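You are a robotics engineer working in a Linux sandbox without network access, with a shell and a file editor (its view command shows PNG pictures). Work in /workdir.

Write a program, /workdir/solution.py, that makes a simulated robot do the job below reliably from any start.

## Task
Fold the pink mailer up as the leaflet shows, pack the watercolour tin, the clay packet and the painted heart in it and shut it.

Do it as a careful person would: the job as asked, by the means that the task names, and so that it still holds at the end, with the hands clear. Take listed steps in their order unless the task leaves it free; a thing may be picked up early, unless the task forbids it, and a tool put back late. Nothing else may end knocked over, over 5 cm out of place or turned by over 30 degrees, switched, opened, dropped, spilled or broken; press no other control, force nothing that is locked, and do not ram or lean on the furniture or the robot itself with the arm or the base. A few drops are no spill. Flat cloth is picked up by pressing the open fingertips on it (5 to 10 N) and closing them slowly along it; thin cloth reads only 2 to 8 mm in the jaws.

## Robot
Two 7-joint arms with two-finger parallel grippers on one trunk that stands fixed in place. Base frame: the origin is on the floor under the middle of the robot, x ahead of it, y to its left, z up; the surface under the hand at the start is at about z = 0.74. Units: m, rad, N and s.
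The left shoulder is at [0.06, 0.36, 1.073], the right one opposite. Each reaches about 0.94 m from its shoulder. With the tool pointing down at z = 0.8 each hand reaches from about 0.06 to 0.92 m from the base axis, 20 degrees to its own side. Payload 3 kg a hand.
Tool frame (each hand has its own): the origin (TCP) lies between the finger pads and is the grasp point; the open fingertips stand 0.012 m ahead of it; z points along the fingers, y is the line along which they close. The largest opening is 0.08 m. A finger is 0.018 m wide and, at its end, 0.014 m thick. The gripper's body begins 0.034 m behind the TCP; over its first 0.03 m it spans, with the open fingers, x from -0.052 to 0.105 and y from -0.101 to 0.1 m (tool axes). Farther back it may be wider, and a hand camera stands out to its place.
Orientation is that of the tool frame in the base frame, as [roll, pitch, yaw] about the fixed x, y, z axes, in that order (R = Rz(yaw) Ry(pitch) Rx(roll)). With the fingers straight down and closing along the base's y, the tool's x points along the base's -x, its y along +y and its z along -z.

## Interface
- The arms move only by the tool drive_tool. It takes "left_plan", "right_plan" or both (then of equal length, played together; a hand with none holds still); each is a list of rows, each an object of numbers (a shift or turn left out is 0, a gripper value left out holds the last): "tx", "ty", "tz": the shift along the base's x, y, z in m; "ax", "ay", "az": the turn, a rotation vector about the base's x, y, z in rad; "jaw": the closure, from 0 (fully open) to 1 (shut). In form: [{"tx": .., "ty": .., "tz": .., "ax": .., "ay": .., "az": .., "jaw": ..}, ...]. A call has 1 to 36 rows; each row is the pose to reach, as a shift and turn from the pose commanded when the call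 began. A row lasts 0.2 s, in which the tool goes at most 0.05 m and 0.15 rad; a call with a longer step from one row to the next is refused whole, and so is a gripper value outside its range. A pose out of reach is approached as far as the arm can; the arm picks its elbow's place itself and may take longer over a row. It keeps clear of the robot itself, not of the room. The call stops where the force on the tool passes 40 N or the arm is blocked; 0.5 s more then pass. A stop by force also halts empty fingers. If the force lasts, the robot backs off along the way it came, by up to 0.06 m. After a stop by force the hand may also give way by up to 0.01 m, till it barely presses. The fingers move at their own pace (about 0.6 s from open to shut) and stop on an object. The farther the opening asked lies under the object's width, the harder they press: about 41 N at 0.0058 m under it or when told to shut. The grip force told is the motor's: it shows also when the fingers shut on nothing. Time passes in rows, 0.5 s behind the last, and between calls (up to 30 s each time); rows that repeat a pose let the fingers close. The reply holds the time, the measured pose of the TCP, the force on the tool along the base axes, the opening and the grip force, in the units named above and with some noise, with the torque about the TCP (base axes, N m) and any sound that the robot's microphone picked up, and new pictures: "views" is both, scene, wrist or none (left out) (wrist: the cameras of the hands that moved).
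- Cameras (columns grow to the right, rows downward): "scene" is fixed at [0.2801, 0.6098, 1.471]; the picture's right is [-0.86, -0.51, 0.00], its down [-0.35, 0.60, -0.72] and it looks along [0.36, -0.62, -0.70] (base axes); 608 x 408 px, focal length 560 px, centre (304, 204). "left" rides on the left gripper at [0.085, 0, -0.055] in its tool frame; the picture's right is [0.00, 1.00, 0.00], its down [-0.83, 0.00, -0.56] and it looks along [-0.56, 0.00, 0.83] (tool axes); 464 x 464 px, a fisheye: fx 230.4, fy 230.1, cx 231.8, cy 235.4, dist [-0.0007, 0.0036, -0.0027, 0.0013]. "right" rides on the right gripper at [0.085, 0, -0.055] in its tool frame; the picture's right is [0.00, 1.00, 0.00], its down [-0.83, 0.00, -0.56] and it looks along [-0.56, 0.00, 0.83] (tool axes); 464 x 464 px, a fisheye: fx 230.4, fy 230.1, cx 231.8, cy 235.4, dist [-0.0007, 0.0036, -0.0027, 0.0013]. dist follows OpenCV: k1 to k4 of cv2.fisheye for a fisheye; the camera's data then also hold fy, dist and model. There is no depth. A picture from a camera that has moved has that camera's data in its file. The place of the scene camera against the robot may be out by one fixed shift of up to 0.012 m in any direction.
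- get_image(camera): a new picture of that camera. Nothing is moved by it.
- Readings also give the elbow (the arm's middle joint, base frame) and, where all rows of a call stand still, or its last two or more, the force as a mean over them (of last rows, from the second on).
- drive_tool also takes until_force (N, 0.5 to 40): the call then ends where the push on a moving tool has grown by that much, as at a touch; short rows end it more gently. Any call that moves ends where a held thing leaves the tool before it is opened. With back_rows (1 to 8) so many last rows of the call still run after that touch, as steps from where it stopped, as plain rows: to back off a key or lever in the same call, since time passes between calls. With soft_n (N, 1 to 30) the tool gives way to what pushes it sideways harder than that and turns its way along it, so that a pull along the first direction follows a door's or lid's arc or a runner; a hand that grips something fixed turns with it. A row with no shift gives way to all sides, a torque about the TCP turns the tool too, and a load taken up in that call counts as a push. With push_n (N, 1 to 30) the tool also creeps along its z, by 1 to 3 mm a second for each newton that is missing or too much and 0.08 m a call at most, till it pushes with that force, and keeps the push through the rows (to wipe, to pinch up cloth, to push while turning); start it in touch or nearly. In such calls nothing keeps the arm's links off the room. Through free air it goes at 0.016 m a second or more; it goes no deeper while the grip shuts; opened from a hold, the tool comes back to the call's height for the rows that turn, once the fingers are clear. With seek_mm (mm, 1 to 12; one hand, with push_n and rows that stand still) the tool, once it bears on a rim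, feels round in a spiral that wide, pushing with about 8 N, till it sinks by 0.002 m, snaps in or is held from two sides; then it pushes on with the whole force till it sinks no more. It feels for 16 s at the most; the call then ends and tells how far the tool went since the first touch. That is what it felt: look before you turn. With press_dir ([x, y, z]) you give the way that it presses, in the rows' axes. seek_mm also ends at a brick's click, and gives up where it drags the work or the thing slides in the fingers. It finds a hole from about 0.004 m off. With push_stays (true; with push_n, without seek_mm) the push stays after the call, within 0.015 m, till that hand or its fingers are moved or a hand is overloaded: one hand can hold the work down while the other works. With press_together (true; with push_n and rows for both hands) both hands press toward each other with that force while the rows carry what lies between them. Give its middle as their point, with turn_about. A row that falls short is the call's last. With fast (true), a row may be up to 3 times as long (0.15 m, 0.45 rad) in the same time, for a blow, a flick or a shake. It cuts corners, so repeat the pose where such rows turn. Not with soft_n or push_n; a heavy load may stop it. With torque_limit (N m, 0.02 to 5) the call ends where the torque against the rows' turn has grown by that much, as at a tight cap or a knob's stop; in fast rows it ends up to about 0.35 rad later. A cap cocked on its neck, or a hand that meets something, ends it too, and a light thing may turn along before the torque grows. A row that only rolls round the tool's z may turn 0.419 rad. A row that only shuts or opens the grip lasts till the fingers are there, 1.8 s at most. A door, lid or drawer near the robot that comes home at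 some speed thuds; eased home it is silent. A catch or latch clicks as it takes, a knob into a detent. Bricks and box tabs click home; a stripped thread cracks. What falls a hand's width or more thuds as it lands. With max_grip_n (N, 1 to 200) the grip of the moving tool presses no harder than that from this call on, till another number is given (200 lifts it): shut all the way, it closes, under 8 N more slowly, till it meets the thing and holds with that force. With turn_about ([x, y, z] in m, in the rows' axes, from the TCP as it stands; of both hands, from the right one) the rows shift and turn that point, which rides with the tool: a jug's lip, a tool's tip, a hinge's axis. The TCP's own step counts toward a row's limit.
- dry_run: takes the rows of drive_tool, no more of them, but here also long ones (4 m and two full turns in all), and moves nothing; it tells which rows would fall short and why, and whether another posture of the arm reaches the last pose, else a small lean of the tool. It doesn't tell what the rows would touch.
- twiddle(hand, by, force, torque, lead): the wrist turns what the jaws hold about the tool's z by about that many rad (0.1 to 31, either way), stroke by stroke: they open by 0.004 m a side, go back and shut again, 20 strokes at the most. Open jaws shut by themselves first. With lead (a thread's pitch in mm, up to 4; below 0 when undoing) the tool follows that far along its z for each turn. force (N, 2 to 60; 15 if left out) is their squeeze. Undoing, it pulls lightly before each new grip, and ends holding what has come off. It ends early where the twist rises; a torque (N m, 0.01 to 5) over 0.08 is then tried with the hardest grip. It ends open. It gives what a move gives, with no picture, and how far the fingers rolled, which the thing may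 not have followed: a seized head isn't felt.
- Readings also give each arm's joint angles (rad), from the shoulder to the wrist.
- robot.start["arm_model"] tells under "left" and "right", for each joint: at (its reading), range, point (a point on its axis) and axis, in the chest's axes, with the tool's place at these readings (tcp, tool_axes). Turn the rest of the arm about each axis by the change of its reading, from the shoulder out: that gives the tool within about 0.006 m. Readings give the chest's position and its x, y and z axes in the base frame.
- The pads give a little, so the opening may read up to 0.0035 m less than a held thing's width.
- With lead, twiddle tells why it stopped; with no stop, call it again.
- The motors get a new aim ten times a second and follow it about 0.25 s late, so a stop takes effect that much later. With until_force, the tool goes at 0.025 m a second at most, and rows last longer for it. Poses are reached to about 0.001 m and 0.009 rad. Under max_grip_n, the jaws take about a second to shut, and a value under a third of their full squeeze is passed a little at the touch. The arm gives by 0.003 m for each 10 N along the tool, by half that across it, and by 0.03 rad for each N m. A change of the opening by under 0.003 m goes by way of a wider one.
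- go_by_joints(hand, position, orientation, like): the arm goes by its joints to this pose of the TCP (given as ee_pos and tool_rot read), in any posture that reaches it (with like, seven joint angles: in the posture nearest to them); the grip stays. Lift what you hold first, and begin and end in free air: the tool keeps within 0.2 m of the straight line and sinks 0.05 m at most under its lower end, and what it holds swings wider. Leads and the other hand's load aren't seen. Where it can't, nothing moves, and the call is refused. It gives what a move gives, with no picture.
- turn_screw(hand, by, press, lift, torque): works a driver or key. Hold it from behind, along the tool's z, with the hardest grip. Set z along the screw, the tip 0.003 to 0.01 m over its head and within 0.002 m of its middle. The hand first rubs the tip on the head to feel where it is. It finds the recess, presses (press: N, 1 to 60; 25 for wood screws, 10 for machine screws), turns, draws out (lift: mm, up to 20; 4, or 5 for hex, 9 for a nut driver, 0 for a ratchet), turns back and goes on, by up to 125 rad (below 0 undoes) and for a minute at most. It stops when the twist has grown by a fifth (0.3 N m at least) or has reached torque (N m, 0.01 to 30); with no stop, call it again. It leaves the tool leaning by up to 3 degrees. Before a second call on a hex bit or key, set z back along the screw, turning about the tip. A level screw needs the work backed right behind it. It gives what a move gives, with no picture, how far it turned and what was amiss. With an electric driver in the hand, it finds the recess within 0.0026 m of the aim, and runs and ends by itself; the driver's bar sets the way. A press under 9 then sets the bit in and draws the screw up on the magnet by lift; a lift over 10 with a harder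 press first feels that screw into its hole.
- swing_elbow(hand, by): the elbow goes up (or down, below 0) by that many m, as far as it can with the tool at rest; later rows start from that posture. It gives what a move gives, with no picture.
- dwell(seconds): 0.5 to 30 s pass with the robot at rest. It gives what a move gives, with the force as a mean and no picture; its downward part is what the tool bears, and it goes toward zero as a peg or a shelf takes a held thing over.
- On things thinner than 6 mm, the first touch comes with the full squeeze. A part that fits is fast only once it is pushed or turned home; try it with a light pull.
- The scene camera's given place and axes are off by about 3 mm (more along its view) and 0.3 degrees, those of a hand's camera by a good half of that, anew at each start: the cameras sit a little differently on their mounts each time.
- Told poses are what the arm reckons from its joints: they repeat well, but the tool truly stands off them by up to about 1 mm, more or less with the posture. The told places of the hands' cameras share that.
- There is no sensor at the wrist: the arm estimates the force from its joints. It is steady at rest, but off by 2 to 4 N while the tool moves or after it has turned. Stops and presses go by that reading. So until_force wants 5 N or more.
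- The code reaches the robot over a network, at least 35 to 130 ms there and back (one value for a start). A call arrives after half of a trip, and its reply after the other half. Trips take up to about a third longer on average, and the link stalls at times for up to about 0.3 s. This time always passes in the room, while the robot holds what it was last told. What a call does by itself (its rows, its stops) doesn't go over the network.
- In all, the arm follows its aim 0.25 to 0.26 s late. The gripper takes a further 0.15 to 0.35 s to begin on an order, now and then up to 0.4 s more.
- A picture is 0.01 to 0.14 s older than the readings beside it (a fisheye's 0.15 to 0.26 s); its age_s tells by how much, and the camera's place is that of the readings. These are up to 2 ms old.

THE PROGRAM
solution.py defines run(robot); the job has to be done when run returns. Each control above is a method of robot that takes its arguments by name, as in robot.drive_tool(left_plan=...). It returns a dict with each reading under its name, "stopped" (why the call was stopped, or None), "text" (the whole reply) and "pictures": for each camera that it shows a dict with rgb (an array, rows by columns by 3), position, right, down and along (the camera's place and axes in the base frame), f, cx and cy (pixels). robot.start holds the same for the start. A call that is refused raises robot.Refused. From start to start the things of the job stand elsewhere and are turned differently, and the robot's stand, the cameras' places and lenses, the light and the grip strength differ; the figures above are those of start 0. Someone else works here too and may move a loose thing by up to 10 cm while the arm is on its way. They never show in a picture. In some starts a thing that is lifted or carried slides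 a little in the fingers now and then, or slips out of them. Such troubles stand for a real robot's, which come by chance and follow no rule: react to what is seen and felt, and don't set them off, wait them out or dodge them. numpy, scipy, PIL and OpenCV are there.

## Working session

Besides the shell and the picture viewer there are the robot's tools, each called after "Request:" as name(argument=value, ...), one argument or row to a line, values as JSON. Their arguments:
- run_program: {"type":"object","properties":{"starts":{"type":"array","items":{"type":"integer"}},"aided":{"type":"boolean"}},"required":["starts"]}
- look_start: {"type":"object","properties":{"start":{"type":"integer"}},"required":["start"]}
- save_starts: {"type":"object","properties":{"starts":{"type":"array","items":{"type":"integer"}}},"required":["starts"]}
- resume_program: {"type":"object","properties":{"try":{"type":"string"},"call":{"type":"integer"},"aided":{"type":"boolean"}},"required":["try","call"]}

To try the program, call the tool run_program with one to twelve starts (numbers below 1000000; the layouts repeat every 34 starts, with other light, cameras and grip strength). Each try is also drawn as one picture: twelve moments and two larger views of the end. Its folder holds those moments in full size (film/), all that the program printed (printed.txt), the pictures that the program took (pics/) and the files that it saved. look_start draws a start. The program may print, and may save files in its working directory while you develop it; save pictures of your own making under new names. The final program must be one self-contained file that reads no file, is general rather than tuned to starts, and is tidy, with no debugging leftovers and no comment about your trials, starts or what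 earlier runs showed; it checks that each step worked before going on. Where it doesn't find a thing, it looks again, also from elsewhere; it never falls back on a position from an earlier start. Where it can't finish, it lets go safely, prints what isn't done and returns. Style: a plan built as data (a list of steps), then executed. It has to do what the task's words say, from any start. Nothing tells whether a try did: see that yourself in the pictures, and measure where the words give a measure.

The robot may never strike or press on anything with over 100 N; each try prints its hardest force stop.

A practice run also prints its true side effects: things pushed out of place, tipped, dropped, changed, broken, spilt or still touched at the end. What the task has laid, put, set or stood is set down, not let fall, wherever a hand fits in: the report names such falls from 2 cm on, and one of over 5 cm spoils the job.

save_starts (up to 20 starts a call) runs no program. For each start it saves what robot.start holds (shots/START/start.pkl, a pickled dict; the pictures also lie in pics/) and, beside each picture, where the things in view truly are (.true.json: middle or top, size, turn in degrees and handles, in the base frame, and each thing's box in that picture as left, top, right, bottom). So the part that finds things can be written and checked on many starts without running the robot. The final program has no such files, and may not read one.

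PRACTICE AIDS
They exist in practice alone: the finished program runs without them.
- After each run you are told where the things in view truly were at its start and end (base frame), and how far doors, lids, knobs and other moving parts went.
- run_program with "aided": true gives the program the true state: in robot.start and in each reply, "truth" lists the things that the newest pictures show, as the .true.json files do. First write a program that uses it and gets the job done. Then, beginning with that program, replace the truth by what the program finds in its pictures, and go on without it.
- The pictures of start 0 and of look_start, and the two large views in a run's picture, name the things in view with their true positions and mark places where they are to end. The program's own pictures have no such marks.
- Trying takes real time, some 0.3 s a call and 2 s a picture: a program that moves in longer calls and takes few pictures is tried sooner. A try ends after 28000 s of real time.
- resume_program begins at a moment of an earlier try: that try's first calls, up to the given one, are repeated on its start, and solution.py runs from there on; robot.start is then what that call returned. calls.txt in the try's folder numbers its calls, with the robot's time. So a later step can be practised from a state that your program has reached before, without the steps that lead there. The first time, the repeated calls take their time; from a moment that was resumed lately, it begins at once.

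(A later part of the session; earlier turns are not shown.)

View /workdir/pics/z.png

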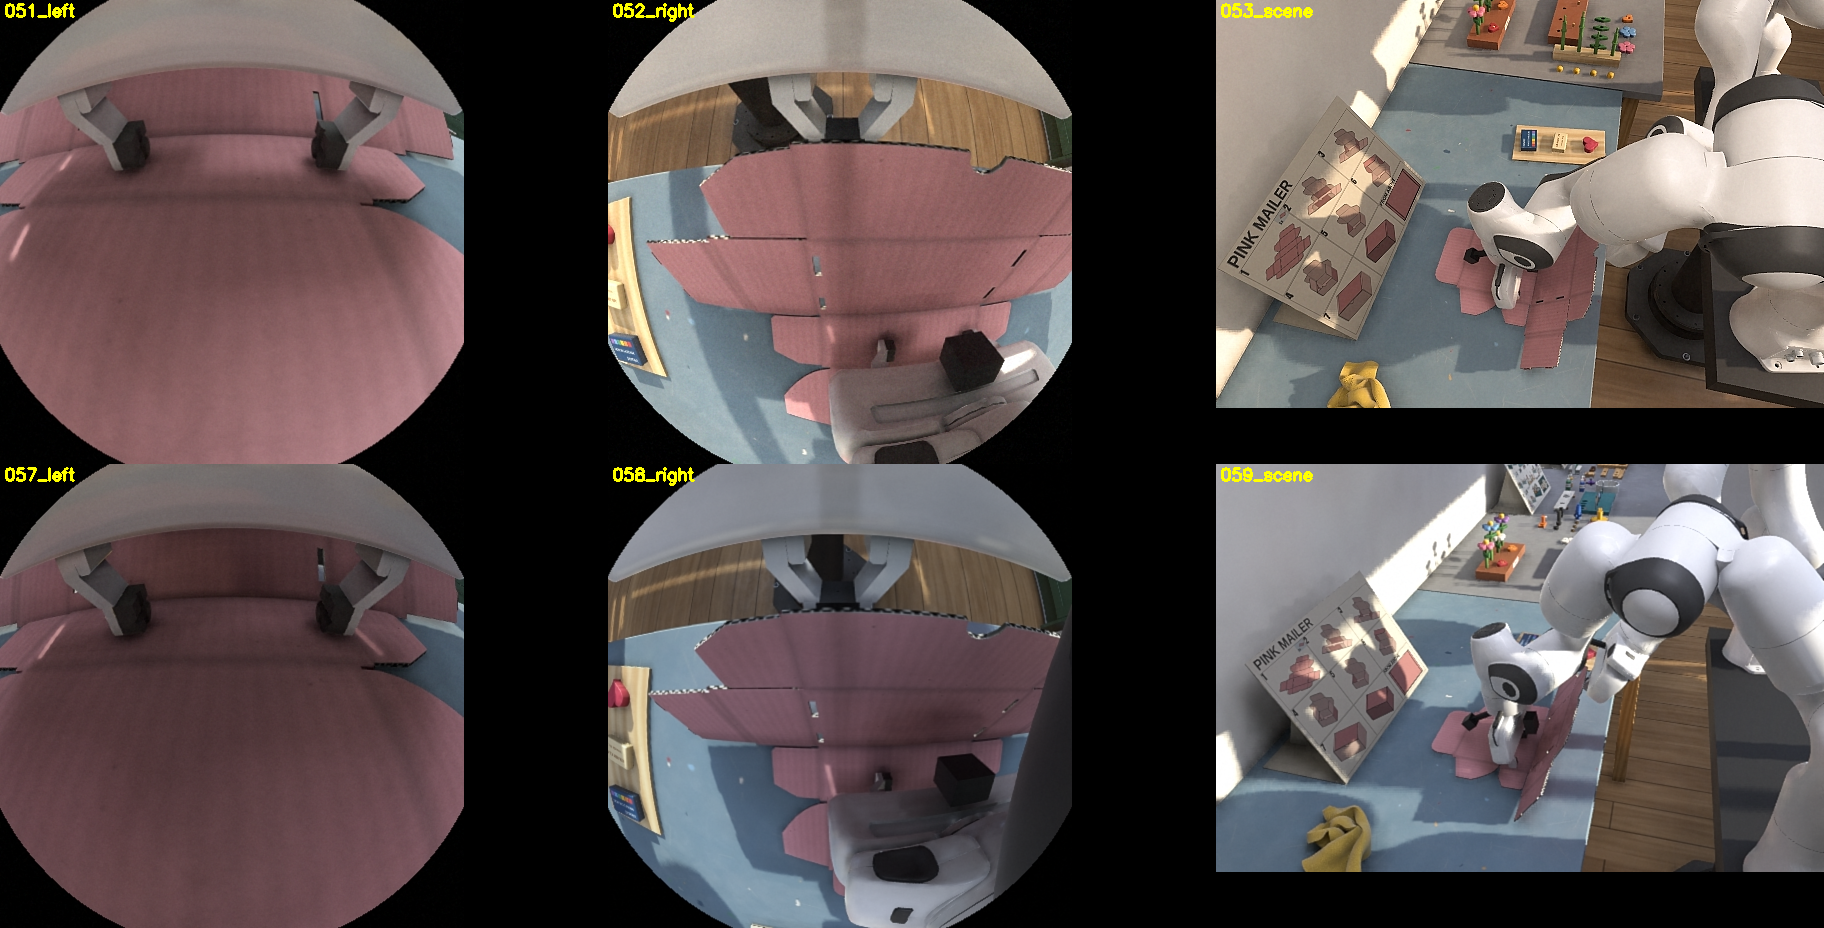

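```bash
cd /workdir && ls && ls src dev && cat src/mk.sh && cat src/a_head.py src/c_arms.py
```

```text
dev
pics
runs
shots
solution.py
src
start0
dev:
L.sh
cam.py
chroma.py
clr.py
g1.py
g2.py
g3.py
kin2.py
l.sh
last.sh
lib0.py
lib1.py
mont.py
o1.py
o2.py
off.py
q1.py
q2.py
qq.py
replica.py
rr.py
s1.pkl
st1.py
st2.py
st3.py
st4.py
st5.py
st6.py
t.out
t.py
t2.py
tv.py

src:
a_head.py
b_vision.py
c_arms.py
d_steps.py
e_plan.py
f_dev.py
mk.sh
#!/bin/bash
# mk.sh USE_TRUTH TRIES LAST [run step]
cd /workdir/src; cat a_head.py b_vision.py c_arms.py d_steps.py e_plan.py f_dev.py > ../solution.py
echo "USE_TRUTH=$1; TRIES=$2; LAST=$3; RESUME=None" >> ../solution.py
if [ -n "$4" ]; then python - $4 $5 <<'P'
import sys
for l in open(f'/workdir/runs/{sys.argv[1]}/state.txt'):
    s=eval(l)
    if s[1]==int(sys.argv[2]): open('/workdir/solution.py','a').write(f'RESUME={s[1:]!r}\n'); print('call',s[0]); break
P
fi
"""Folds the pink mailer, packs the three gifts in it and shuts it.

Lengths are mm and angles degrees. Room coordinates are the base frame's, with z counted from the table top.
Mailer coordinates have their origin under the middle of its floor, x toward its lid and y to the left.
"""
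import cv2
import numpy as np
from scipy.spatial.transform import Rotation

TABLE = np.array([0.0, 0.0, 740.0])
SIDE = {'left': 1, 'right': -1}
OTHER = {'left': 'right', 'right': 'left'}


class Trouble(Exception):
    """A step did not work."""


def require(condition, complaint):
    if not condition:
        raise Trouble(complaint)


def sind(a):
    return np.sin(np.radians(a))


def cosd(a):
    return np.cos(np.radians(a))


def turn(axis, angle):
    return cv2.Rodrigues(np.radians(angle) * np.array(axis, float))[0]


X, Y, Z = np.eye(3)


# ---------------------------------------------------------------- moving

DOWN = np.diag([-1.0, 1.0, -1.0])
TIP = np.array([0, 0, 12.0])
FLANK = 8.7 * X  # from a fingertip's middle to its side toward the camera
FINGER = 14.0  # a fingertip's thickness
OPEN = 80.0
UPPER_ARM_TWIST = 0.6  # rad
STIFFNESS = 2.6  # N for each mm that a pressing hand is held back


def attitude(yaw=0, lean=0, toward=0):
    """Fingers down and, at yaw 0, the camera on the robot's side; then the wrist leans toward an azimuth."""
    return turn([-sind(toward), cosd(toward), 0], lean) @ turn(Z, yaw) @ DOWN


def camera_out(s, lean):
    """Jaws along x, the wrist leaning to its own side, the camera on that side too."""
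    return attitude(-90 * s, lean, 90 * s)


def camera_in(s, lean):
    return attitude(90 * s, lean, 90 * s)


def pose(point, R, opening=None, at=TIP):
    """The hand's pose that puts its point `at` on `point`."""
    return np.array(point, float) - R @ at, R, opening


def both(way):
    return {side: way(s) for side, s in SIDE.items()}


def lean_and_yaw(side, R):
    """Splits an attitude so that steps between two attitudes turn the wrist the way it can go."""
    up = -R[:, 2]
    slant = np.hypot(up[0], up[1]) + 1e-12
    lean = np.array([-up[1], up[0], 0]) / slant * np.degrees(np.arctan2(slant, up[2]))
    spin = turn(lean, -1) @ R @ DOWN
    middle = -22 * SIDE[side]
    return lean + Z * ((np.degrees(np.arctan2(spin[1, 0], spin[0, 0])) - middle + 180) % 360 - 180 + middle)


class Arms:
    """Drives both hands through poses given in a frame that lies on the table."""

    def __init__(self, robot):
        self.robot = robot
        self.reply = robot.dwell(seconds=0.5)
        self.origin, self.axes = np.zeros(3), np.eye(3)
        self.aim = {side: self.measured(side) for side in SIDE}
        self.clicks = 0

    def measured(self, side):
        return (np.array(self.reply[f'{side}_ee_pos']) * 1000 - TABLE,
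                Rotation.from_euler('xyz', self.reply[f'{side}_tool_rot']).as_matrix())

    def local(self, point):
        return self.axes.T @ (point - self.origin)

    def tip(self, side):
        place, R = self.measured(side)
        return self.local(place + R @ TIP)

    def force(self, side):
        return self.axes.T @ self.reply[f'{side}_force']

    def gap(self, side):
        return self.reply[f'{side}_finger_gap'] * 1000

    def shifted(self, side, shift=(0, 0, 0), opening=None):
        place, R = self.aim[side]
        return self.local(place) + shift, self.axes.T @ R, opening

    def wait(self, seconds):
        self.reply = self.robot.dwell(seconds=seconds)

    def rows_along(self, ways, pace):
        """Cuts the ways into rows of at most `pace` mm; both hands pass their nth poses together."""
        rows = {side: [] for side in ways}
        last = {side: (self.aim[side][0], lean_and_yaw(side, self.aim[side][1])) for side in ways}
        for k in range(max(map(len, ways.values()))):
            goals = {}
            for side, way in ways.items():
                place, R, opening = way[min(k, len(way) - 1)]
                goals[side] = (self.origin + self.axes @ place, lean_and_yaw(side, self.axes @ R), opening)
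            count = 1 + int(max(max(np.linalg.norm(goal[0] - last[side][0]) / pace,
                                    np.linalg.norm(goal[1] - last[side][1]) / 7.5) for side, goal in goals.items()))
            for side, goal in goals.items():
                for place, angles in zip(*(np.linspace(a, b, count + 1)[1:] for a, b in zip(last[side], goal))):
                    rows[side].append((place, turn(angles * [1, 1, 0], 1) @ attitude(angles[2]), goal[2]))
                last[side] = goal[:2]
        return rows

    def as_plan(self, side, rows):
        start, start_R = self.aim[side]
        plan = []
        for place, R, opening in rows:
            change = [*(place - start) / 1000, *Rotation.from_matrix(R @ start_R.T).as_rotvec()]
            plan.append(dict(zip(('tx', 'ty', 'tz', 'ax', 'ay', 'az'), map(float, change))))
            if opening is not None:
                plan[-1]['jaw'] = float(np.clip(1 - opening / OPEN, 0, 1))
        return plan

    def move(self, left=None, right=None, pace=45, free=False, **options):
        """Takes a pose or a list of poses for each hand that moves; `free` says that they end in free air."""
        ways = {side: way if isinstance(way, list) else [way] for side, way in zip(SIDE, (left, right)) if way}
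        rows = self.rows_along(ways, pace)
        for first in range(0, max(map(len, rows.values())), 36):
            parts = {side: rows[side][first:first + 36] for side in ways}
            self.reply = self.robot.drive_tool(
                **{f'{side}_plan': self.as_plan(side, part) for side, part in parts.items()}, **options)
            self.clicks += self.reply['text'].count('click')
            self.aim.update({side: part[-1][:2] for side, part in parts.items()})
            if self.reply['stopped'] or 'out of reach' in self.reply['text']:
                self.aim = {side: self.measured(side) for side in SIDE}
                raise Trouble(self.reply['stopped'] or 'a pose was out of reach')
        if free:
            self.aim.update({side: self.measured(side) for side in ways})

    def go(self, side, way, **options):
        self.move(**{side: way}, **options)

    def untwist(self, side):
        """Brings an arm whose shoulder has wound itself up back to its plain posture; the hand stays."""
        joints = [float(q) for q in self.reply[f'{side}_joint angles']]
        twist = joints[2] - UPPER_ARM_TWIST
        if abs(twist) > 0.25:
            self.reply = self.robot.go_by_joints(
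                hand=side, position=list(self.reply[f'{side}_ee_pos']), orientation=list(self.reply[f'{side}_tool_rot']),
                like=[joints[0] + twist, joints[1], UPPER_ARM_TWIST, *joints[3:]])
            self.aim[side] = self.measured(side)

    def balls(self):
        """Spheres that roughly fill the hands and forearms."""
        for side in SIDE:
            place, R = self.measured(side)
            parts = [((0, s * (self.gap(side) / 2 + y), z), r)
                     for s in (1, -1) for y, z, r in ((7, 4, 15), (12, -14, 16), (15, -30, 18))]
            parts += [((0, y, z), 27) for y in range(-84, 85, 12) for z in (-54, -90)]
            parts += [((92, 0, -65), 27), ((55, 0, -82), 20), ((-40, 0, -62), 28)]
            yield from ((place + R @ centre, radius) for centre, radius in parts)
            wrist, elbow = place - 220 * R[:, 2], np.array(self.reply[f'{side}_elbow']) * 1000 - TABLE
            yield place - 140 * R[:, 2], 58
            yield from ((centre, 85) for centre in np.linspace(wrist, elbow, 7))

    def views(self, shape, sides=tuple(SIDE)):
        self.wait(0.5)
        return [View(side, self.robot.get_image(camera=side)['pictures'][side], shape, self.balls()) for side in sides]


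class Job:
    """What is known of the work so far."""

    def __init__(self, robot):
        self.arms = Arms(robot)
        self.shape = dict(FLAT)
        self.table_edge = None
        self.gifts = {}

    def believe(self, shape):
        self.shape = shape
        self.arms.origin, self.arms.axes = np.array([shape['x'], shape['y'], 0]), turn(Z, shape['floor'])

    def stand_back(self, height=190, yaw=90):
        self.arms.move(**both(lambda s: pose([-20, s * 230, height], attitude(-yaw * s, 20, 90 * s), OPEN)), free=True)
        for side in SIDE:
            self.arms.untwist(side)

    def fit(self, views, expected):
        """Finds the mailer in the views, given the angles that are expected to have changed."""
        guess = {**self.shape, **expected}
        changed = {**dict.fromkeys(expected, 12), 'x': 8, 'y': 8, 'floor': 4}
        spread = {**dict.fromkeys(['back', 'front', 'lid', 'tuck', 'left wing', 'right wing'], 3), **changed}
        shape, agreement = refine(views, search(views, guess, changed), spread)
        if agreement < 0.7:
            for _ in range(2):
                guess = search(views, guess, {'x': 22, 'y': 22, 'floor': 7})
            shape, agreement = max((shape, agreement), refine(views, search(views, guess, changed), spread), key=lambda f: f[1])
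        if agreement > 0.5:
            self.believe(shape)
        return agreement

    def look(self, expected=None):
        """Takes both hands to the sides and finds the mailer, from other places if need be."""
        for height, yaw in ((190, 90), (260, 45), (300, 110)):
            self.stand_back(height, yaw)
            if self.fit(self.arms.views(self.shape), expected or {}) > 0.5:
                return
        raise Trouble('the mailer is not to be seen as it should be')

    def let_go(self):
        """Opens both hands and draws them out along their fingers and up."""
        arms = self.arms
        for side in SIDE:
            opening = min(OPEN, arms.gap(side) + 14)
            back = -arms.shifted(side)[1][:, 2]
            rise = Z * max(0, 170 - arms.tip(side)[2] - 70 * back[2])
            try:
                arms.go(side, [arms.shifted(side, shift, opening) for shift in [0 * Z] * 4 + [10 * back, 70 * back, 70 * back + rise]],
                        pace=15, free=True, max_grip_n=200)
            except Trouble as trouble:
                print(f'The {side} hand could not draw back all the way: {trouble}')
```

```bash
cd /workdir && cat src/d_steps.py
```

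```text
# ---------------------------------------------------------------- getting ready

PLACE_SPREAD = {'x': 20, 'y': 20, 'floor': 10}


def survey(job):
    """Finds the blank, the table's edge and the gifts, and how the cameras sit on the hands."""
    arms = job.arms
    arms.move(**{side: arms.shifted(side, Z * max(0, 300 - arms.tip(side)[2])) for side in SIDE}, free=True)
    views = arms.views(FLAT)
    shape, agreement = refine(views, find_blank(views, FLAT), PLACE_SPREAD)
    if agreement < 0.6:
        arms.move(**{side: arms.shifted(side, [-40, 60 * s, 40]) for side, s in SIDE.items()}, free=True)
        raise Trouble('the blank is not in view')
    job.believe(shape)
    views = []
    for height, yaw in ((250, 10), (150, 140), (190, 70)):
        job.stand_back(height, yaw)
        views += arms.views(shape)
    shape, agreement = refine(views, shape, {**PLACE_SPREAD, **MOUNT_SPREAD})
    require(agreement > 0.75, 'the views of the blank disagree')
    job.believe(shape)
    job.table_edge = find_table_edge(views, shape)
    require(job.table_edge is not None, "the table's edge is not in view")
    for name in ('tin', 'heart'):
        score, x, y, _ = find_gift(views[1], name, (shape['x'] + 30, shape['y'] - 370), BOARD_HEIGHT + GIFT_HEIGHT, 220)
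        job.gifts[name] = np.array([x, y]) if score > 0.7 else seek_gift(job, name)[0]
    job.gifts['clay'] = (job.gifts['tin'] + job.gifts['heart']) / 2


def work_place(job):
    """Where the front wall overhangs the table's edge and the right hand has room beside the gifts."""
    y = max(120, *(place[1] + 375 for place in job.gifts.values()))
    run_up = 1.6 * abs(job.shape['floor']) + 0.1 * abs(y - job.shape['y'])
    return np.array([np.clip(min(520, job.shape['x'] - run_up), job.table_edge + 68, job.table_edge + 96), y, 0])


def slide_to_edge(job):
    """A fingertip in the nook behind each side flap slides the blank along the table."""
    arms = job.arms

    def nook(s, clear, z):
        return np.array([54 + clear, s * (150 + clear), z])

    def finger(point, R=DOWN):
        return pose(point, R, 0, TIP + FLANK)

    for _ in range(3):
        before = arms.origin
        arms.move(**both(lambda s: finger(nook(s, 10, 70))), free=True)
        require(job.fit(arms.views(job.shape), {}) > 0.5, 'the blank is no longer under the hands')
        if np.linalg.norm(arms.origin - before) < 5:
            break
    arms.move(**both(lambda s: [finger(nook(s, 9, z)) for z in (30, 10, 4)]), free=True)
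    arms.move(**both(lambda s: finger(nook(s, 9, -1.5))), pace=0.7)
    level = {s: arms.tip(side)[2] + 0.7 for side, s in SIDE.items()}
    goal, square = arms.local(work_place(job)), arms.axes.T
    arms.move(**both(lambda s: [finger(nook(s, 9, level[s]))] * 2 + [finger(nook(s, 0, level[s])),
                                finger(goal + square @ nook(s, 0, level[s]), square @ DOWN)]), pace=5)
    arms.move(**{side: [arms.shifted(side, [6, 6 * s, z]) for z in (3, 80)] for side, s in SIDE.items()}, free=True)
    job.look()
    require(55 < job.shape['x'] - job.table_edge < 104 and abs(job.shape['floor']) < 6
            and job.shape['y'] > work_place(job)[1] - 20, "the blank is not at the table's edge")


def hold_down(arms, side, x, y, R, force, clearance=14):
    """Presses the card on the table with the open fingertips."""
    arms.go(side, [pose([x, y, z], R, OPEN) for z in (80, 40, clearance)], free=True)
    unloaded = arms.force(side)
    arms.go(side, pose([x, y, 2.5], R), pace=3.5)
    for _ in range(2):
        push = arms.force(side) - unloaded
        arms.go(side, arms.shifted(side, [*push[:2] / 4, -np.clip(force - push[2], -9, 9) / STIFFNESS]), pace=3)


def lift_off(arms, side):
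    arms.go(side, [arms.shifted(side, z * Z) for z in (5, 10, 15, 40, 85)], free=True)


# ---------------------------------------------------------------- front and back walls

def scoop(hinge, radius, angle, lean, depth=18):
    """The right finger's side under the overhanging edge, which swings about a hinge; the tip stands `depth` beyond it."""
    point = [hinge - radius * cosd(angle) - HALF_CARD * sind(angle), -65, HALF_CARD + radius * sind(angle) - HALF_CARD * cosd(angle)]
    return pose(point, attitude(180, lean, 180), 0, TIP + FLANK - depth * Z)


def start_creases(job):
    """Lifts the overhanging edge: first with the back wall held down, then with the floor held down."""
    arms = job.arms

    def floor_at(a):
        return scoop(54, 171.5, a, 40 - 0.1 * a)

    def wall_at(a):
        return scoop(-54, 64.5 + 0.04 * a * (a < 50), a, np.interp(a, [0, 70], [40, 25]))

    arms.move(left=pose([90, 25, 110], attitude(180, 12), OPEN), right=pose([-90, -200, 120], attitude(110), 0), free=True)
    hold_down(arms, 'left', 90, 25, attitude(180, 12), 15)
    arms.go('right', [pose([-140, -85, 80], attitude(170, 15, 180), 0), scoop(54, 195, 0, 40)], free=True)
    arms.go('right', [scoop(54, r, 0, 40) for r in (187, 179, 172)] + [floor_at(a) for a in [*range(4, 65, 4), 66, 66, 66]], pace=12)
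    arms.go('right', [floor_at(a) for a in range(60, -1, -6)] + [scoop(54, 180, 0, 40)], pace=20)
    lift_off(arms, 'left')
    arms.go('left', pose([18, 20, 100], attitude(180, 15)), free=True)
    hold_down(arms, 'left', 18, 20, attitude(180, 15), 22, clearance=30)
    arms.go('right', [wall_at(a) for a in range(0, 76, 5)] + [scoop(-54, 47, 80, 25, 0)] + [scoop(-54, 50, 92, 25, 0)] * 3, pace=8)
    arms.go('right', [scoop(-54, r, a, 25, 0) for r, a in ((50, 70), (50, 55), (75, 35))], pace=15)
    arms.go('right', pose([-130, -130, 110], attitude(160, 10, 180)), free=True)
    lift_off(arms, 'left')


def hold_flap(arms, side):
    s = SIDE[side]
    hold_down(arms, side, 0, s * 178, camera_out(s, 15), 24)


def raise_front(job):
    """Bends the front wall well past upright, so that it springs back to nearly upright."""
    arms = job.arms

    def finger(x, z):
        return pose([x, -55, z], camera_out(1, 20), 0, TIP + FLANK + 13 * Y)

    def wall_at(a):
        return finger(-54 - 50 * cosd(a) - HALF_CARD * sind(a), HALF_CARD + 50 * sind(a) - HALF_CARD * cosd(a))

    hold_flap(arms, 'right')
    arms.go('left', [finger(-90, 100), finger(-120, 70), finger(-120, 45), finger(-118, 22)], free=True)
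    arms.go('left', [finger(-104, 24), finger(-88, 36), finger(-72, 45)] + [wall_at(a) for a in range(90, 146, 5)], pace=8)
    arms.wait(10)
    arms.go('left', [wall_at(a) for a in range(135, 69, -10)] + [finger(-95, 50)], pace=15)
    arms.go('left', [finger(-100, 90), pose([-40, 150, 130], camera_out(1, 20))], free=True)
    lift_off(arms, 'right')


def raise_back(job):
    """Sweeps back wall, lid and tuck over together from their far end."""
    arms = job.arms

    def finger(x, z, lean=0, y=40):
        return pose([x, y, z], attitude(0, lean, 180), 0, TIP + FLANK)

    def under_edge(a, inset=3):
        return finger(56 + (226 - inset) * cosd(a) + HALF_CARD * sind(a), 226 * sind(a) - 25, np.interp(a, [20, 60], [6, 0]))

    def on_face(a):
        return finger(54 + 203 * cosd(a) + HALF_CARD * sind(a), HALF_CARD + 203 * sind(a) - HALF_CARD * cosd(a),
                      np.interp(a, [110, 140], [0, -15]))

    first = max(job.shape['back'] - 3, 15)
    hold_flap(arms, 'right')
    arms.go('left', [pose([150, 200, 200], attitude(-45), 0), finger(280, 135, 10), under_edge(first, -8)], free=True)
    arms.go('left', [under_edge(a) for a in np.arange(first, 91, 5)] + [on_face(a) for a in [*range(95, 141, 5), 143]], pace=21)
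    arms.wait(10)
    arms.go('left', [on_face(a) for a in range(130, 89, -10)]
            + [under_edge(80), under_edge(70), finger(130, 260), finger(60, 270, y=220)], free=True)
    lift_off(arms, 'right')


# ---------------------------------------------------------------- ears and side walls

def fold_ears(job, side):
    """Starts each ear with one finger, then closes the jaws on both and pushes them into the box."""
    arms, s = job.arms, SIDE[side]
    R = camera_in(s, 50)

    def one(end, inward, y, z=23):
        opening = 62 - inward
        return pose([end * (56 - inward - opening / 2), s * y, z], R, opening, TIP + FLANK)

    def two(inward, y, z=23):
        return pose([0, s * y, z], R, 112 - 2 * inward, TIP + FLANK)

    above = pose([-20, s * 210, 130], attitude(0, 20, 90 * s), 76)
    arms.move(**{side: above, OTHER[side]: pose([0, -s * 178, 80], camera_out(-s, 15))}, free=True)
    hold_flap(arms, OTHER[side])
    arms.go(side, one(1, -14, 180, 80), free=True)
    for end in (1, -1):
        arms.go(side, [one(end, -14, 150), one(end, -14, 127)], pace=20, free=True)
        arms.go(side, [one(end, *place) for place in ((5, 127), (21, 122), (21, 122), (32, 113), (39, 101))], pace=8)
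        arms.go(side, [one(end, 32, 118), one(end, 16, 135), one(end, 16, 150)], pace=20)
    arms.go(side, [two(16, 150), two(16, 122)], pace=20, free=True)
    arms.go(side, [two(21, 121), two(32, 113), two(39, 100), two(38, 80), two(38, 80), two(42, 64)], pace=8)
    arms.wait(8)
    arms.go(side, [two(42, 110), two(42, 150, 40)], pace=20, free=True)
    view, = arms.views(job.shape, [side])
    for ear in (f'{side} front ear', f'{side} back ear'):
        job.shape[ear] = hinge_by_edges(view, job.shape, ear)
    arms.go(side, [two(42, 190, 90), above], free=True)
    lift_off(arms, OTHER[side])


def on_front_wall(s, angle, opening, height=45, roll=0, sink=0):
    """Jaws astride the front wall near one end; `roll` tips the whole blank toward that end."""
    rolled, fulcrum = turn(X, -s * roll), s * 110 * Y
    point = np.array([-54 - height * cosd(angle), s * 55, HALF_CARD + height * sind(angle) - sink])
    return pose(fulcrum + rolled @ (point - fulcrum), rolled @ turn(Y, angle - 90) @ camera_out(s, 25), opening)


WALL_X = -8  # where the hand works on a side wall, clear of the lid


def flap_arc(angle):
    return 88.2 + 112 * cosd(angle), 112 * sind(angle)


def inner_finger(s, y, z, lean, opening=0, face=FINGER):
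    """The finger nearer the box's middle, with its back (or, with face 0, its pad) at y, z."""
    return pose([WALL_X, s * y, z], attitude(0, lean, 90 * s), opening, TIP - s * (opening / 2 + face) * Y)


def raise_side(job, side):
    """With the front wall held upright by the other hand, gets a finger under the flap and stands the wall up."""
    arms, s, other = job.arms, SIDE[side], OTHER[side]
    front = job.shape['front']

    def under(y, z):
        return pose([WALL_X, s * y, z], camera_in(s, 50), 0, TIP + FLANK)

    arms.move(**{other: on_front_wall(-s, front, 36, 110), side: pose([0, s * 230, 130], attitude(0, 20, 90 * s), 0)}, free=True)
    arms.move(**{other: on_front_wall(-s, front, 36), side: under(232, 70)}, free=True)
    arms.go(other, [on_front_wall(-s, front, opening) for opening in (26, 16, 8, 0, 0)])
    require(1 < arms.gap(other) < 6, 'the fingers missed the front wall')
    arms.move(**{other: [on_front_wall(-s, a, 0, sink=1) for a in np.linspace(front, 87, 4)]
                 + [on_front_wall(-s, 87, 0, roll=roll) for roll in range(1, 8)], side: [under(232, 70)] * 10 + [under(232, 22)]}, pace=20)
    arms.go(side, under(204, 22), pace=10)
    arms.go(other, [on_front_wall(-s, 87, 0, roll=roll, sink=1) for roll in (6, 4, 2, 0)])
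    arms.go(side, [under(*flap_arc(a)) for a in range(15, 76, 6)], pace=15)
    arms.go(side, [under(*flap_arc(60)), under(*flap_arc(45)), under(230, 90), inner_finger(s, 215, 70, 45)], pace=25)
    arms.go(side, [inner_finger(s, *flap_arc(a), 45) for a in range(30, 91, 6)], pace=15)
    arms.go(side, [inner_finger(s, 88 - 6 * k, 112 - 2 * k, 45, 10 * k) for k in range(1, 7)], pace=6)
    arms.go(side, inner_finger(s, 48, 81, 45, 62, face=0), pace=8)


def lock_side(arms, side):
    """Rolls the inner wall down between the jaws, squeezes the double wall and presses its tabs into the floor."""
    s = SIDE[side]

    def rolling(slope, reach, lean):
        y, z = 81.3 - reach * cosd(slope) - HALF_CARD * sind(slope), 64.5 - reach * sind(slope) + HALF_CARD * cosd(slope)
        return inner_finger(s, y, z, lean, (91 - y) / cosd(lean), face=0)

    def nipping(width, lean, opening):
        return pose([WALL_X, s * 89.7, 27], attitude(0, lean, 90 * s), opening, TIP + s * width / 2 * Y)

    def astride(z, opening=0):
        return pose([WALL_X, s * 84.7, z], DOWN, opening)

    arms.clicks = 0
    arms.go(side, [rolling(-10, 38, 40), rolling(0, 38, 40)]
            + [rolling(slope, 36, lean) for slope, lean in ((10, 35), (20, 30), (25, 20), (35, 15), (45, 10), (55, 5))], pace=8)
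    arms.go(side, [rolling(62, 38, 0), rolling(68, 39, 0), rolling(73, 40, 0)], pace=5)
    arms.go(side, [nipping(width, lean, width) for width, lean in ((19, 2), (16, 4), (13, 6))], pace=5)
    for _ in range(4):
        arms.go(side, [nipping(10, lean, 0) for lean in (7, 7, 7, 7, 3, 0)], pace=5)
        if arms.gap(side) < 10.5:
            break
    arms.go(side, [astride(27)] * 3 + [astride(17)], pace=1.5, max_grip_n=5)
    require(arms.clicks, 'the tabs did not click home')
    arms.go(side, [astride(12)] * 3, pace=1.5)
    arms.go(side, [astride(28, 40)] * 3
            + [astride(74, 40), pose([WALL_X, s * 200, 130], DOWN, 40)], pace=20, free=True, max_grip_n=200)


def fold_side(job, side):
    """Stands a side wall up and locks it, while the other hand keeps the back wall upright by the lid."""
    arms, other = job.arms, OTHER[side]
    s = SIDE[other]

    def behind_lid(x, z):
        return pose([x, s * 50, z], camera_out(s, 25), OPEN, TIP + s * OPEN / 2 * Y)

    raise_side(job, side)
    if job.shape[f'{other} outer'] > 80:
        lock_side(arms, side)
        release_front_wall(arms, other)
        return
    release_front_wall(arms, other)
    arms.go(other, [behind_lid(-30, 250), behind_lid(150, 250), behind_lid(150, 192)], free=True)
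    arms.go(other, [behind_lid(120, 192), behind_lid(80, 203), behind_lid(48, 205)], pace=8)
    lock_side(arms, side)
    arms.go(other, [arms.shifted(other, shift) for shift in ([30, 0, 0], [30, 0, 60], [-80, s * 150, 60])], pace=25, free=True)


def release_front_wall(arms, side):
    s = SIDE[side]
    arms.go(side, [on_front_wall(s, 87, opening) for opening in (10, 20, 30, 36, 36)] + [on_front_wall(s, 84, 36, 110)],
            pace=25, free=True)


# ---------------------------------------------------------------- packing

def bring_within_reach(job):
    """Pushes the box to the right if it stands too far over for the right arm."""
    arms, farthest = job.arms, 215
    if job.shape['y'] > farthest:
        def beside(y, z=25):
            return pose([0, y, z], camera_in(1, 55), 70, TIP + FLANK)

        end = 90 - (job.shape['y'] - farthest + 20)
        arms.go('left', [pose([-20, 210, 130], attitude(0, 20, 90), 70), beside(170, 80), beside(110)], free=True)
        arms.go('left', beside(end), pace=8)
        arms.go('left', [beside(end + 20), beside(end + 90, 80), pose([-20, end + 130, 130], attitude(0, 20, 90))], free=True)
        x, y, _ = arms.origin + arms.axes[:, 1] * (end - 90)
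        job.believe({**job.shape, 'x': x, 'y': y})
        job.look()
        require(job.shape['y'] < farthest, 'the box is too far to the left')


def seek_gift(job, name):
    """Looks for a gift where it was last seen, then round about; gives its place and turn in the room."""
    arms = job.arms
    beside = np.array([job.shape['x'] + 60, job.shape['y'] - 370])
    for centre in [job.gifts.get(name, beside), beside + [-40, 140], beside + [120, 60], beside + [-60, 0], beside + [60, -110]]:
        arms.go('right', pose(arms.local(np.array([*centre, 150])) + 30 * Y, attitude(90), 66), free=True)
        view, = arms.views(job.shape, ['right'])
        score, x, y, angle = find_gift(view, name, centre, BOARD_HEIGHT + GIFT_HEIGHT, 130)
        if score > 0.7:
            return np.array([x, y]), angle
    raise Trouble(f'the {name} is not to be found')


def pick_up(job, name, width, overhang):
    arms = job.arms
    place, angle = seek_gift(job, name)

    def over_gift(z, opening):
        yaw = (angle - job.shape['floor'] + 100) % 180 - 10
        return pose(arms.local(np.array([*place, z])), attitude(yaw), opening, TIP - overhang * X)

    job.gifts[name] = place
    arms.go('right', [over_gift(100, 66), over_gift(50, 66)], free=True)
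    view, = arms.views(job.shape, ['right'])
    score, *place, angle = match_gift(view, name, place, BOARD_HEIGHT + GIFT_HEIGHT, 12, angle + np.arange(-8, 9, 2), 0.5)[0]
    require(score > 0.55, f'the {name} is no longer under the hand')
    arms.go('right', [over_gift(35, 66), over_gift(14, 66)], pace=8, free=True)
    arms.go('right', over_gift(14, 0), max_grip_n=25)
    require(abs(arms.gap('right') - width) < 5, f'the fingers missed the {name}')
    arms.go('right', [over_gift(25, 0), over_gift(50, 0)], free=True)


def pack(job, name, width, overhang, entry, slot):
    """Lowers a gift into the box at y = entry and moves it to y = slot, which closes up the row."""
    arms = job.arms

    def in_box(y, z, opening=0):
        return pose([WALL_X, y, z], DOWN, opening)

    pick_up(job, name, width, overhang)
    arms.go('right', [in_box(-200, 55), in_box(-140, 95), in_box(entry, 95)], free=True)
    require(abs(arms.gap('right') - width) < 5, f'the {name} slipped from the fingers')
    arms.go('right', [in_box(entry, z) for z in (40, 29, 22.5)], pace=15)
    if slot != entry:
        arms.go('right', [in_box(slot, 22.5)] * 3 + [in_box(slot - 0.7, 22.5)], pace=4)
    arms.go('right', [in_box(slot, 22.5, width + 4)] * 2 + [in_box(slot, 100, width + 4), pose([15, 0, 100], DOWN, OPEN)],
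            pace=25, free=True, max_grip_n=200)
    view, = arms.views(job.shape, ['right'])
    score, x, y, _ = find_gift(view, name, arms.origin[:2], 2 * HALF_CARD + GIFT_HEIGHT, 70)
    require(score > 0.55, f'the {name} is not to be seen in the box')
    arms.go('right', in_box(-170, 130, OPEN), free=True)


# ---------------------------------------------------------------- the lid

def lid_slope(shape):
    """How far the lid has come forward from upright."""
    return shape['lid'] + shape['back'] - 90


def on_lid(shape, slope, along, inward, y):
    """A point that goes with the lid: `along` it from its hinge and `inward` from its middle plane."""
    hinge = np.array([54 + 63 * cosd(shape['back']), y, HALF_CARD + 63 * sind(shape['back'])])
    return hinge + turn(Y, -slope) @ [-inward, 0, along]


def fold_tuck(job):
    """The left hand holds the lid by its flat wing and the right one bends the tuck over."""
    arms, shape, slope = job.arms, job.shape, lid_slope(job.shape)

    def on_wing(opening, y=111, along=60):
        return pose(on_lid(shape, slope, along, 0, y), turn(Y, -slope) @ camera_out(1, 60), opening)

    def near_crease(along, inward, y=45, face=FINGER):
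        return pose(on_lid(shape, slope, 105 + along, inward, y), camera_out(-1, 25), 0, TIP + FLANK + face * Y)

    def tuck_at(a):
        over = a + slope > 90
        reach = np.interp(a + slope, [0, 70, 110], [46, 50, 76]) - 2 * FINGER * over
        return near_crease(reach * cosd(a) + HALF_CARD * sind(a), reach * sind(a) - HALF_CARD * cosd(a), face=-FINGER if over else FINGER)

    arms.move(left=[pose([40, 230, 160], camera_out(1, 30), 50), on_wing(50, 160), on_wing(50)],
              right=[near_crease(100, 50, -150), near_crease(100, -20, 0), near_crease(50, -20)], free=True)
    arms.go('left', [on_wing(opening) for opening in (35, 20, 8, 0, 0)] + [on_wing(0, along=58.5)])
    require(1 < arms.gap('left') < 6, 'the fingers missed the wing')
    arms.go('right', [tuck_at(a) for a in range(0, 136, 5)], pace=10)
    arms.wait(10)
    arms.go('right', [tuck_at(a) for a in (115, 100, 90)] + [near_crease(50, 65), near_crease(60, 65, -120)], pace=25, free=True)
    arms.go('left', [on_wing(30)] * 3 + [on_wing(30, 165, 70)], free=True)


def fold_wing(job, side):
    """The other hand clamps the lid across the folded tuck while this one bends the wing in."""
    arms, shape, slope = job.arms, job.shape, lid_slope(job.shape)
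    s, other = SIDE[side], OTHER[side]

    def clamp(rise, opening, y=20):
        pitch = turn(Y, 0.6 * (90 - slope - shape['tuck']))
        return pose(on_lid(shape, slope, 105, 0, -s * y) + pitch @ [-28, 0, rise], pitch @ camera_out(-s, 25), opening)

    def finger(inward, y, along=68, face=0):
        return pose(on_lid(shape, slope, along, inward, s * y), camera_out(s, 60), 0, TIP - FLANK + s * face * Y)

    def wing_at(a):
        reach = np.interp(a, [0, 60, 105], [38, 42, 66]) - 2 * FINGER * (a > 90)
        return finger(reach * sind(a) - HALF_CARD * cosd(a), 77 + reach * cosd(a) + HALF_CARD * sind(a), face=FINGER if a > 90 else -FINGER)

    arms.move(**{other: [clamp(50, OPEN, 170), clamp(50, OPEN), clamp(-5, OPEN)], side: [finger(20, 190, 90), finger(-30, 170), finger(-30, 118)]},
              free=True)
    arms.go(other, [clamp(-5, opening) for opening in (72, 64, 58, 53, 53, 53)] + [clamp(-7, 53)])
    require(arms.gap(other) > 54.5, 'the fingers missed the tuck')
    arms.go(side, [wing_at(a) for a in range(0, 131, 5)], pace=10)
    arms.wait(8)
    arms.go(side, [wing_at(110), wing_at(95), finger(44, 115, 75), finger(44, 150, 90)], pace=18, free=True)
    arms.go(other, [clamp(-5, OPEN)] * 3 + [clamp(50, OPEN, 40), clamp(55, OPEN, 170)], free=True)


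def lower_lid(job):
    """A fingertip on each wing holds it in and swings the lid forward till the wings are in the box."""
    arms, upright = job.arms, lid_slope(job.shape)

    def on_wing(s, slope, y=73, along=80.5):
        shape = {**job.shape, 'back': np.interp(slope, [0, 30], [job.shape['back'], 90])}
        return pose(on_lid(shape, slope, along, 0, s * y), camera_out(s, 30), 0, TIP - FLANK)

    arms.move(**both(lambda s: [on_wing(s, 8, 130, 95), on_wing(s, 8, 110, 82)]), free=True)
    arms.move(**both(lambda s: [on_wing(s, upright + 4, 88, 82), on_wing(s, upright, 81, 82), on_wing(s, upright, 73, 82)]), pace=4)
    arms.move(**both(lambda s: [on_wing(s, a) for a in np.arange(upright, 67, 3)]))
    arms.wait(6)
    arms.move(**both(lambda s: [on_wing(s, a) for a in range(62, 44, -4)] + [on_wing(s, 45, 90), on_wing(s, 35, 130)]), pace=15, free=True)


def shut_lid(job):
    """Squeezes tuck and lid together like a roof, leads the tuck in behind the front wall and presses the lid home."""
    arms, shape = job.arms, job.shape
    first = np.clip(lid_slope(shape) + 4, 36, 44)

    def roof(slope, tuck, slack=0, rise=0):
        front = on_lid(shape, slope, 105 + 44 * cosd(tuck) + HALF_CARD * sind(tuck), 44 * sind(tuck) - HALF_CARD * cosd(tuck), 0)
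        span = on_lid(shape, slope, 53, -HALF_CARD, 0) - front
        return pose(front + span / 2 + rise * Z, attitude(90, np.degrees(np.arctan2(span[2], span[0])), 180), np.linalg.norm(span) + slack)

    def pressing(slope, opening, lean=0):
        return pose(on_lid(shape, slope, 53, -HALF_CARD, 0), attitude(90, lean, 180), opening, TIP - opening / 2 * Y)

    arms.go('right', [roof(first, 80, 10, rise) for rise in (90, 35)], free=True)
    arms.go('right', [roof(first, 80, 10), roof(first, 80)], pace=6)
    arms.go('right', [roof(first + k, tuck) for k, tuck in ((1, 88), (2, 96), (2, 96), (3, 104), (4, 112), (4, 118))])
    arms.go('right', [roof(slope, 118) for slope in np.linspace(first + 5, 64, 10)])
    arms.go('right', [pressing(66, 52, 18), pressing(68, 52, 9), pressing(70, 52), pressing(74, 53), pressing(78, 56)]
            + [pressing(slope, 60) for slope in (82, 84, 86, 88, 90, 91, 92, 93, 94, 95, 95, 95)])
    arms.go('right', [arms.shifted('right', z * Z) for z in (5, 12, 25, 45, 110)], free=True)
```

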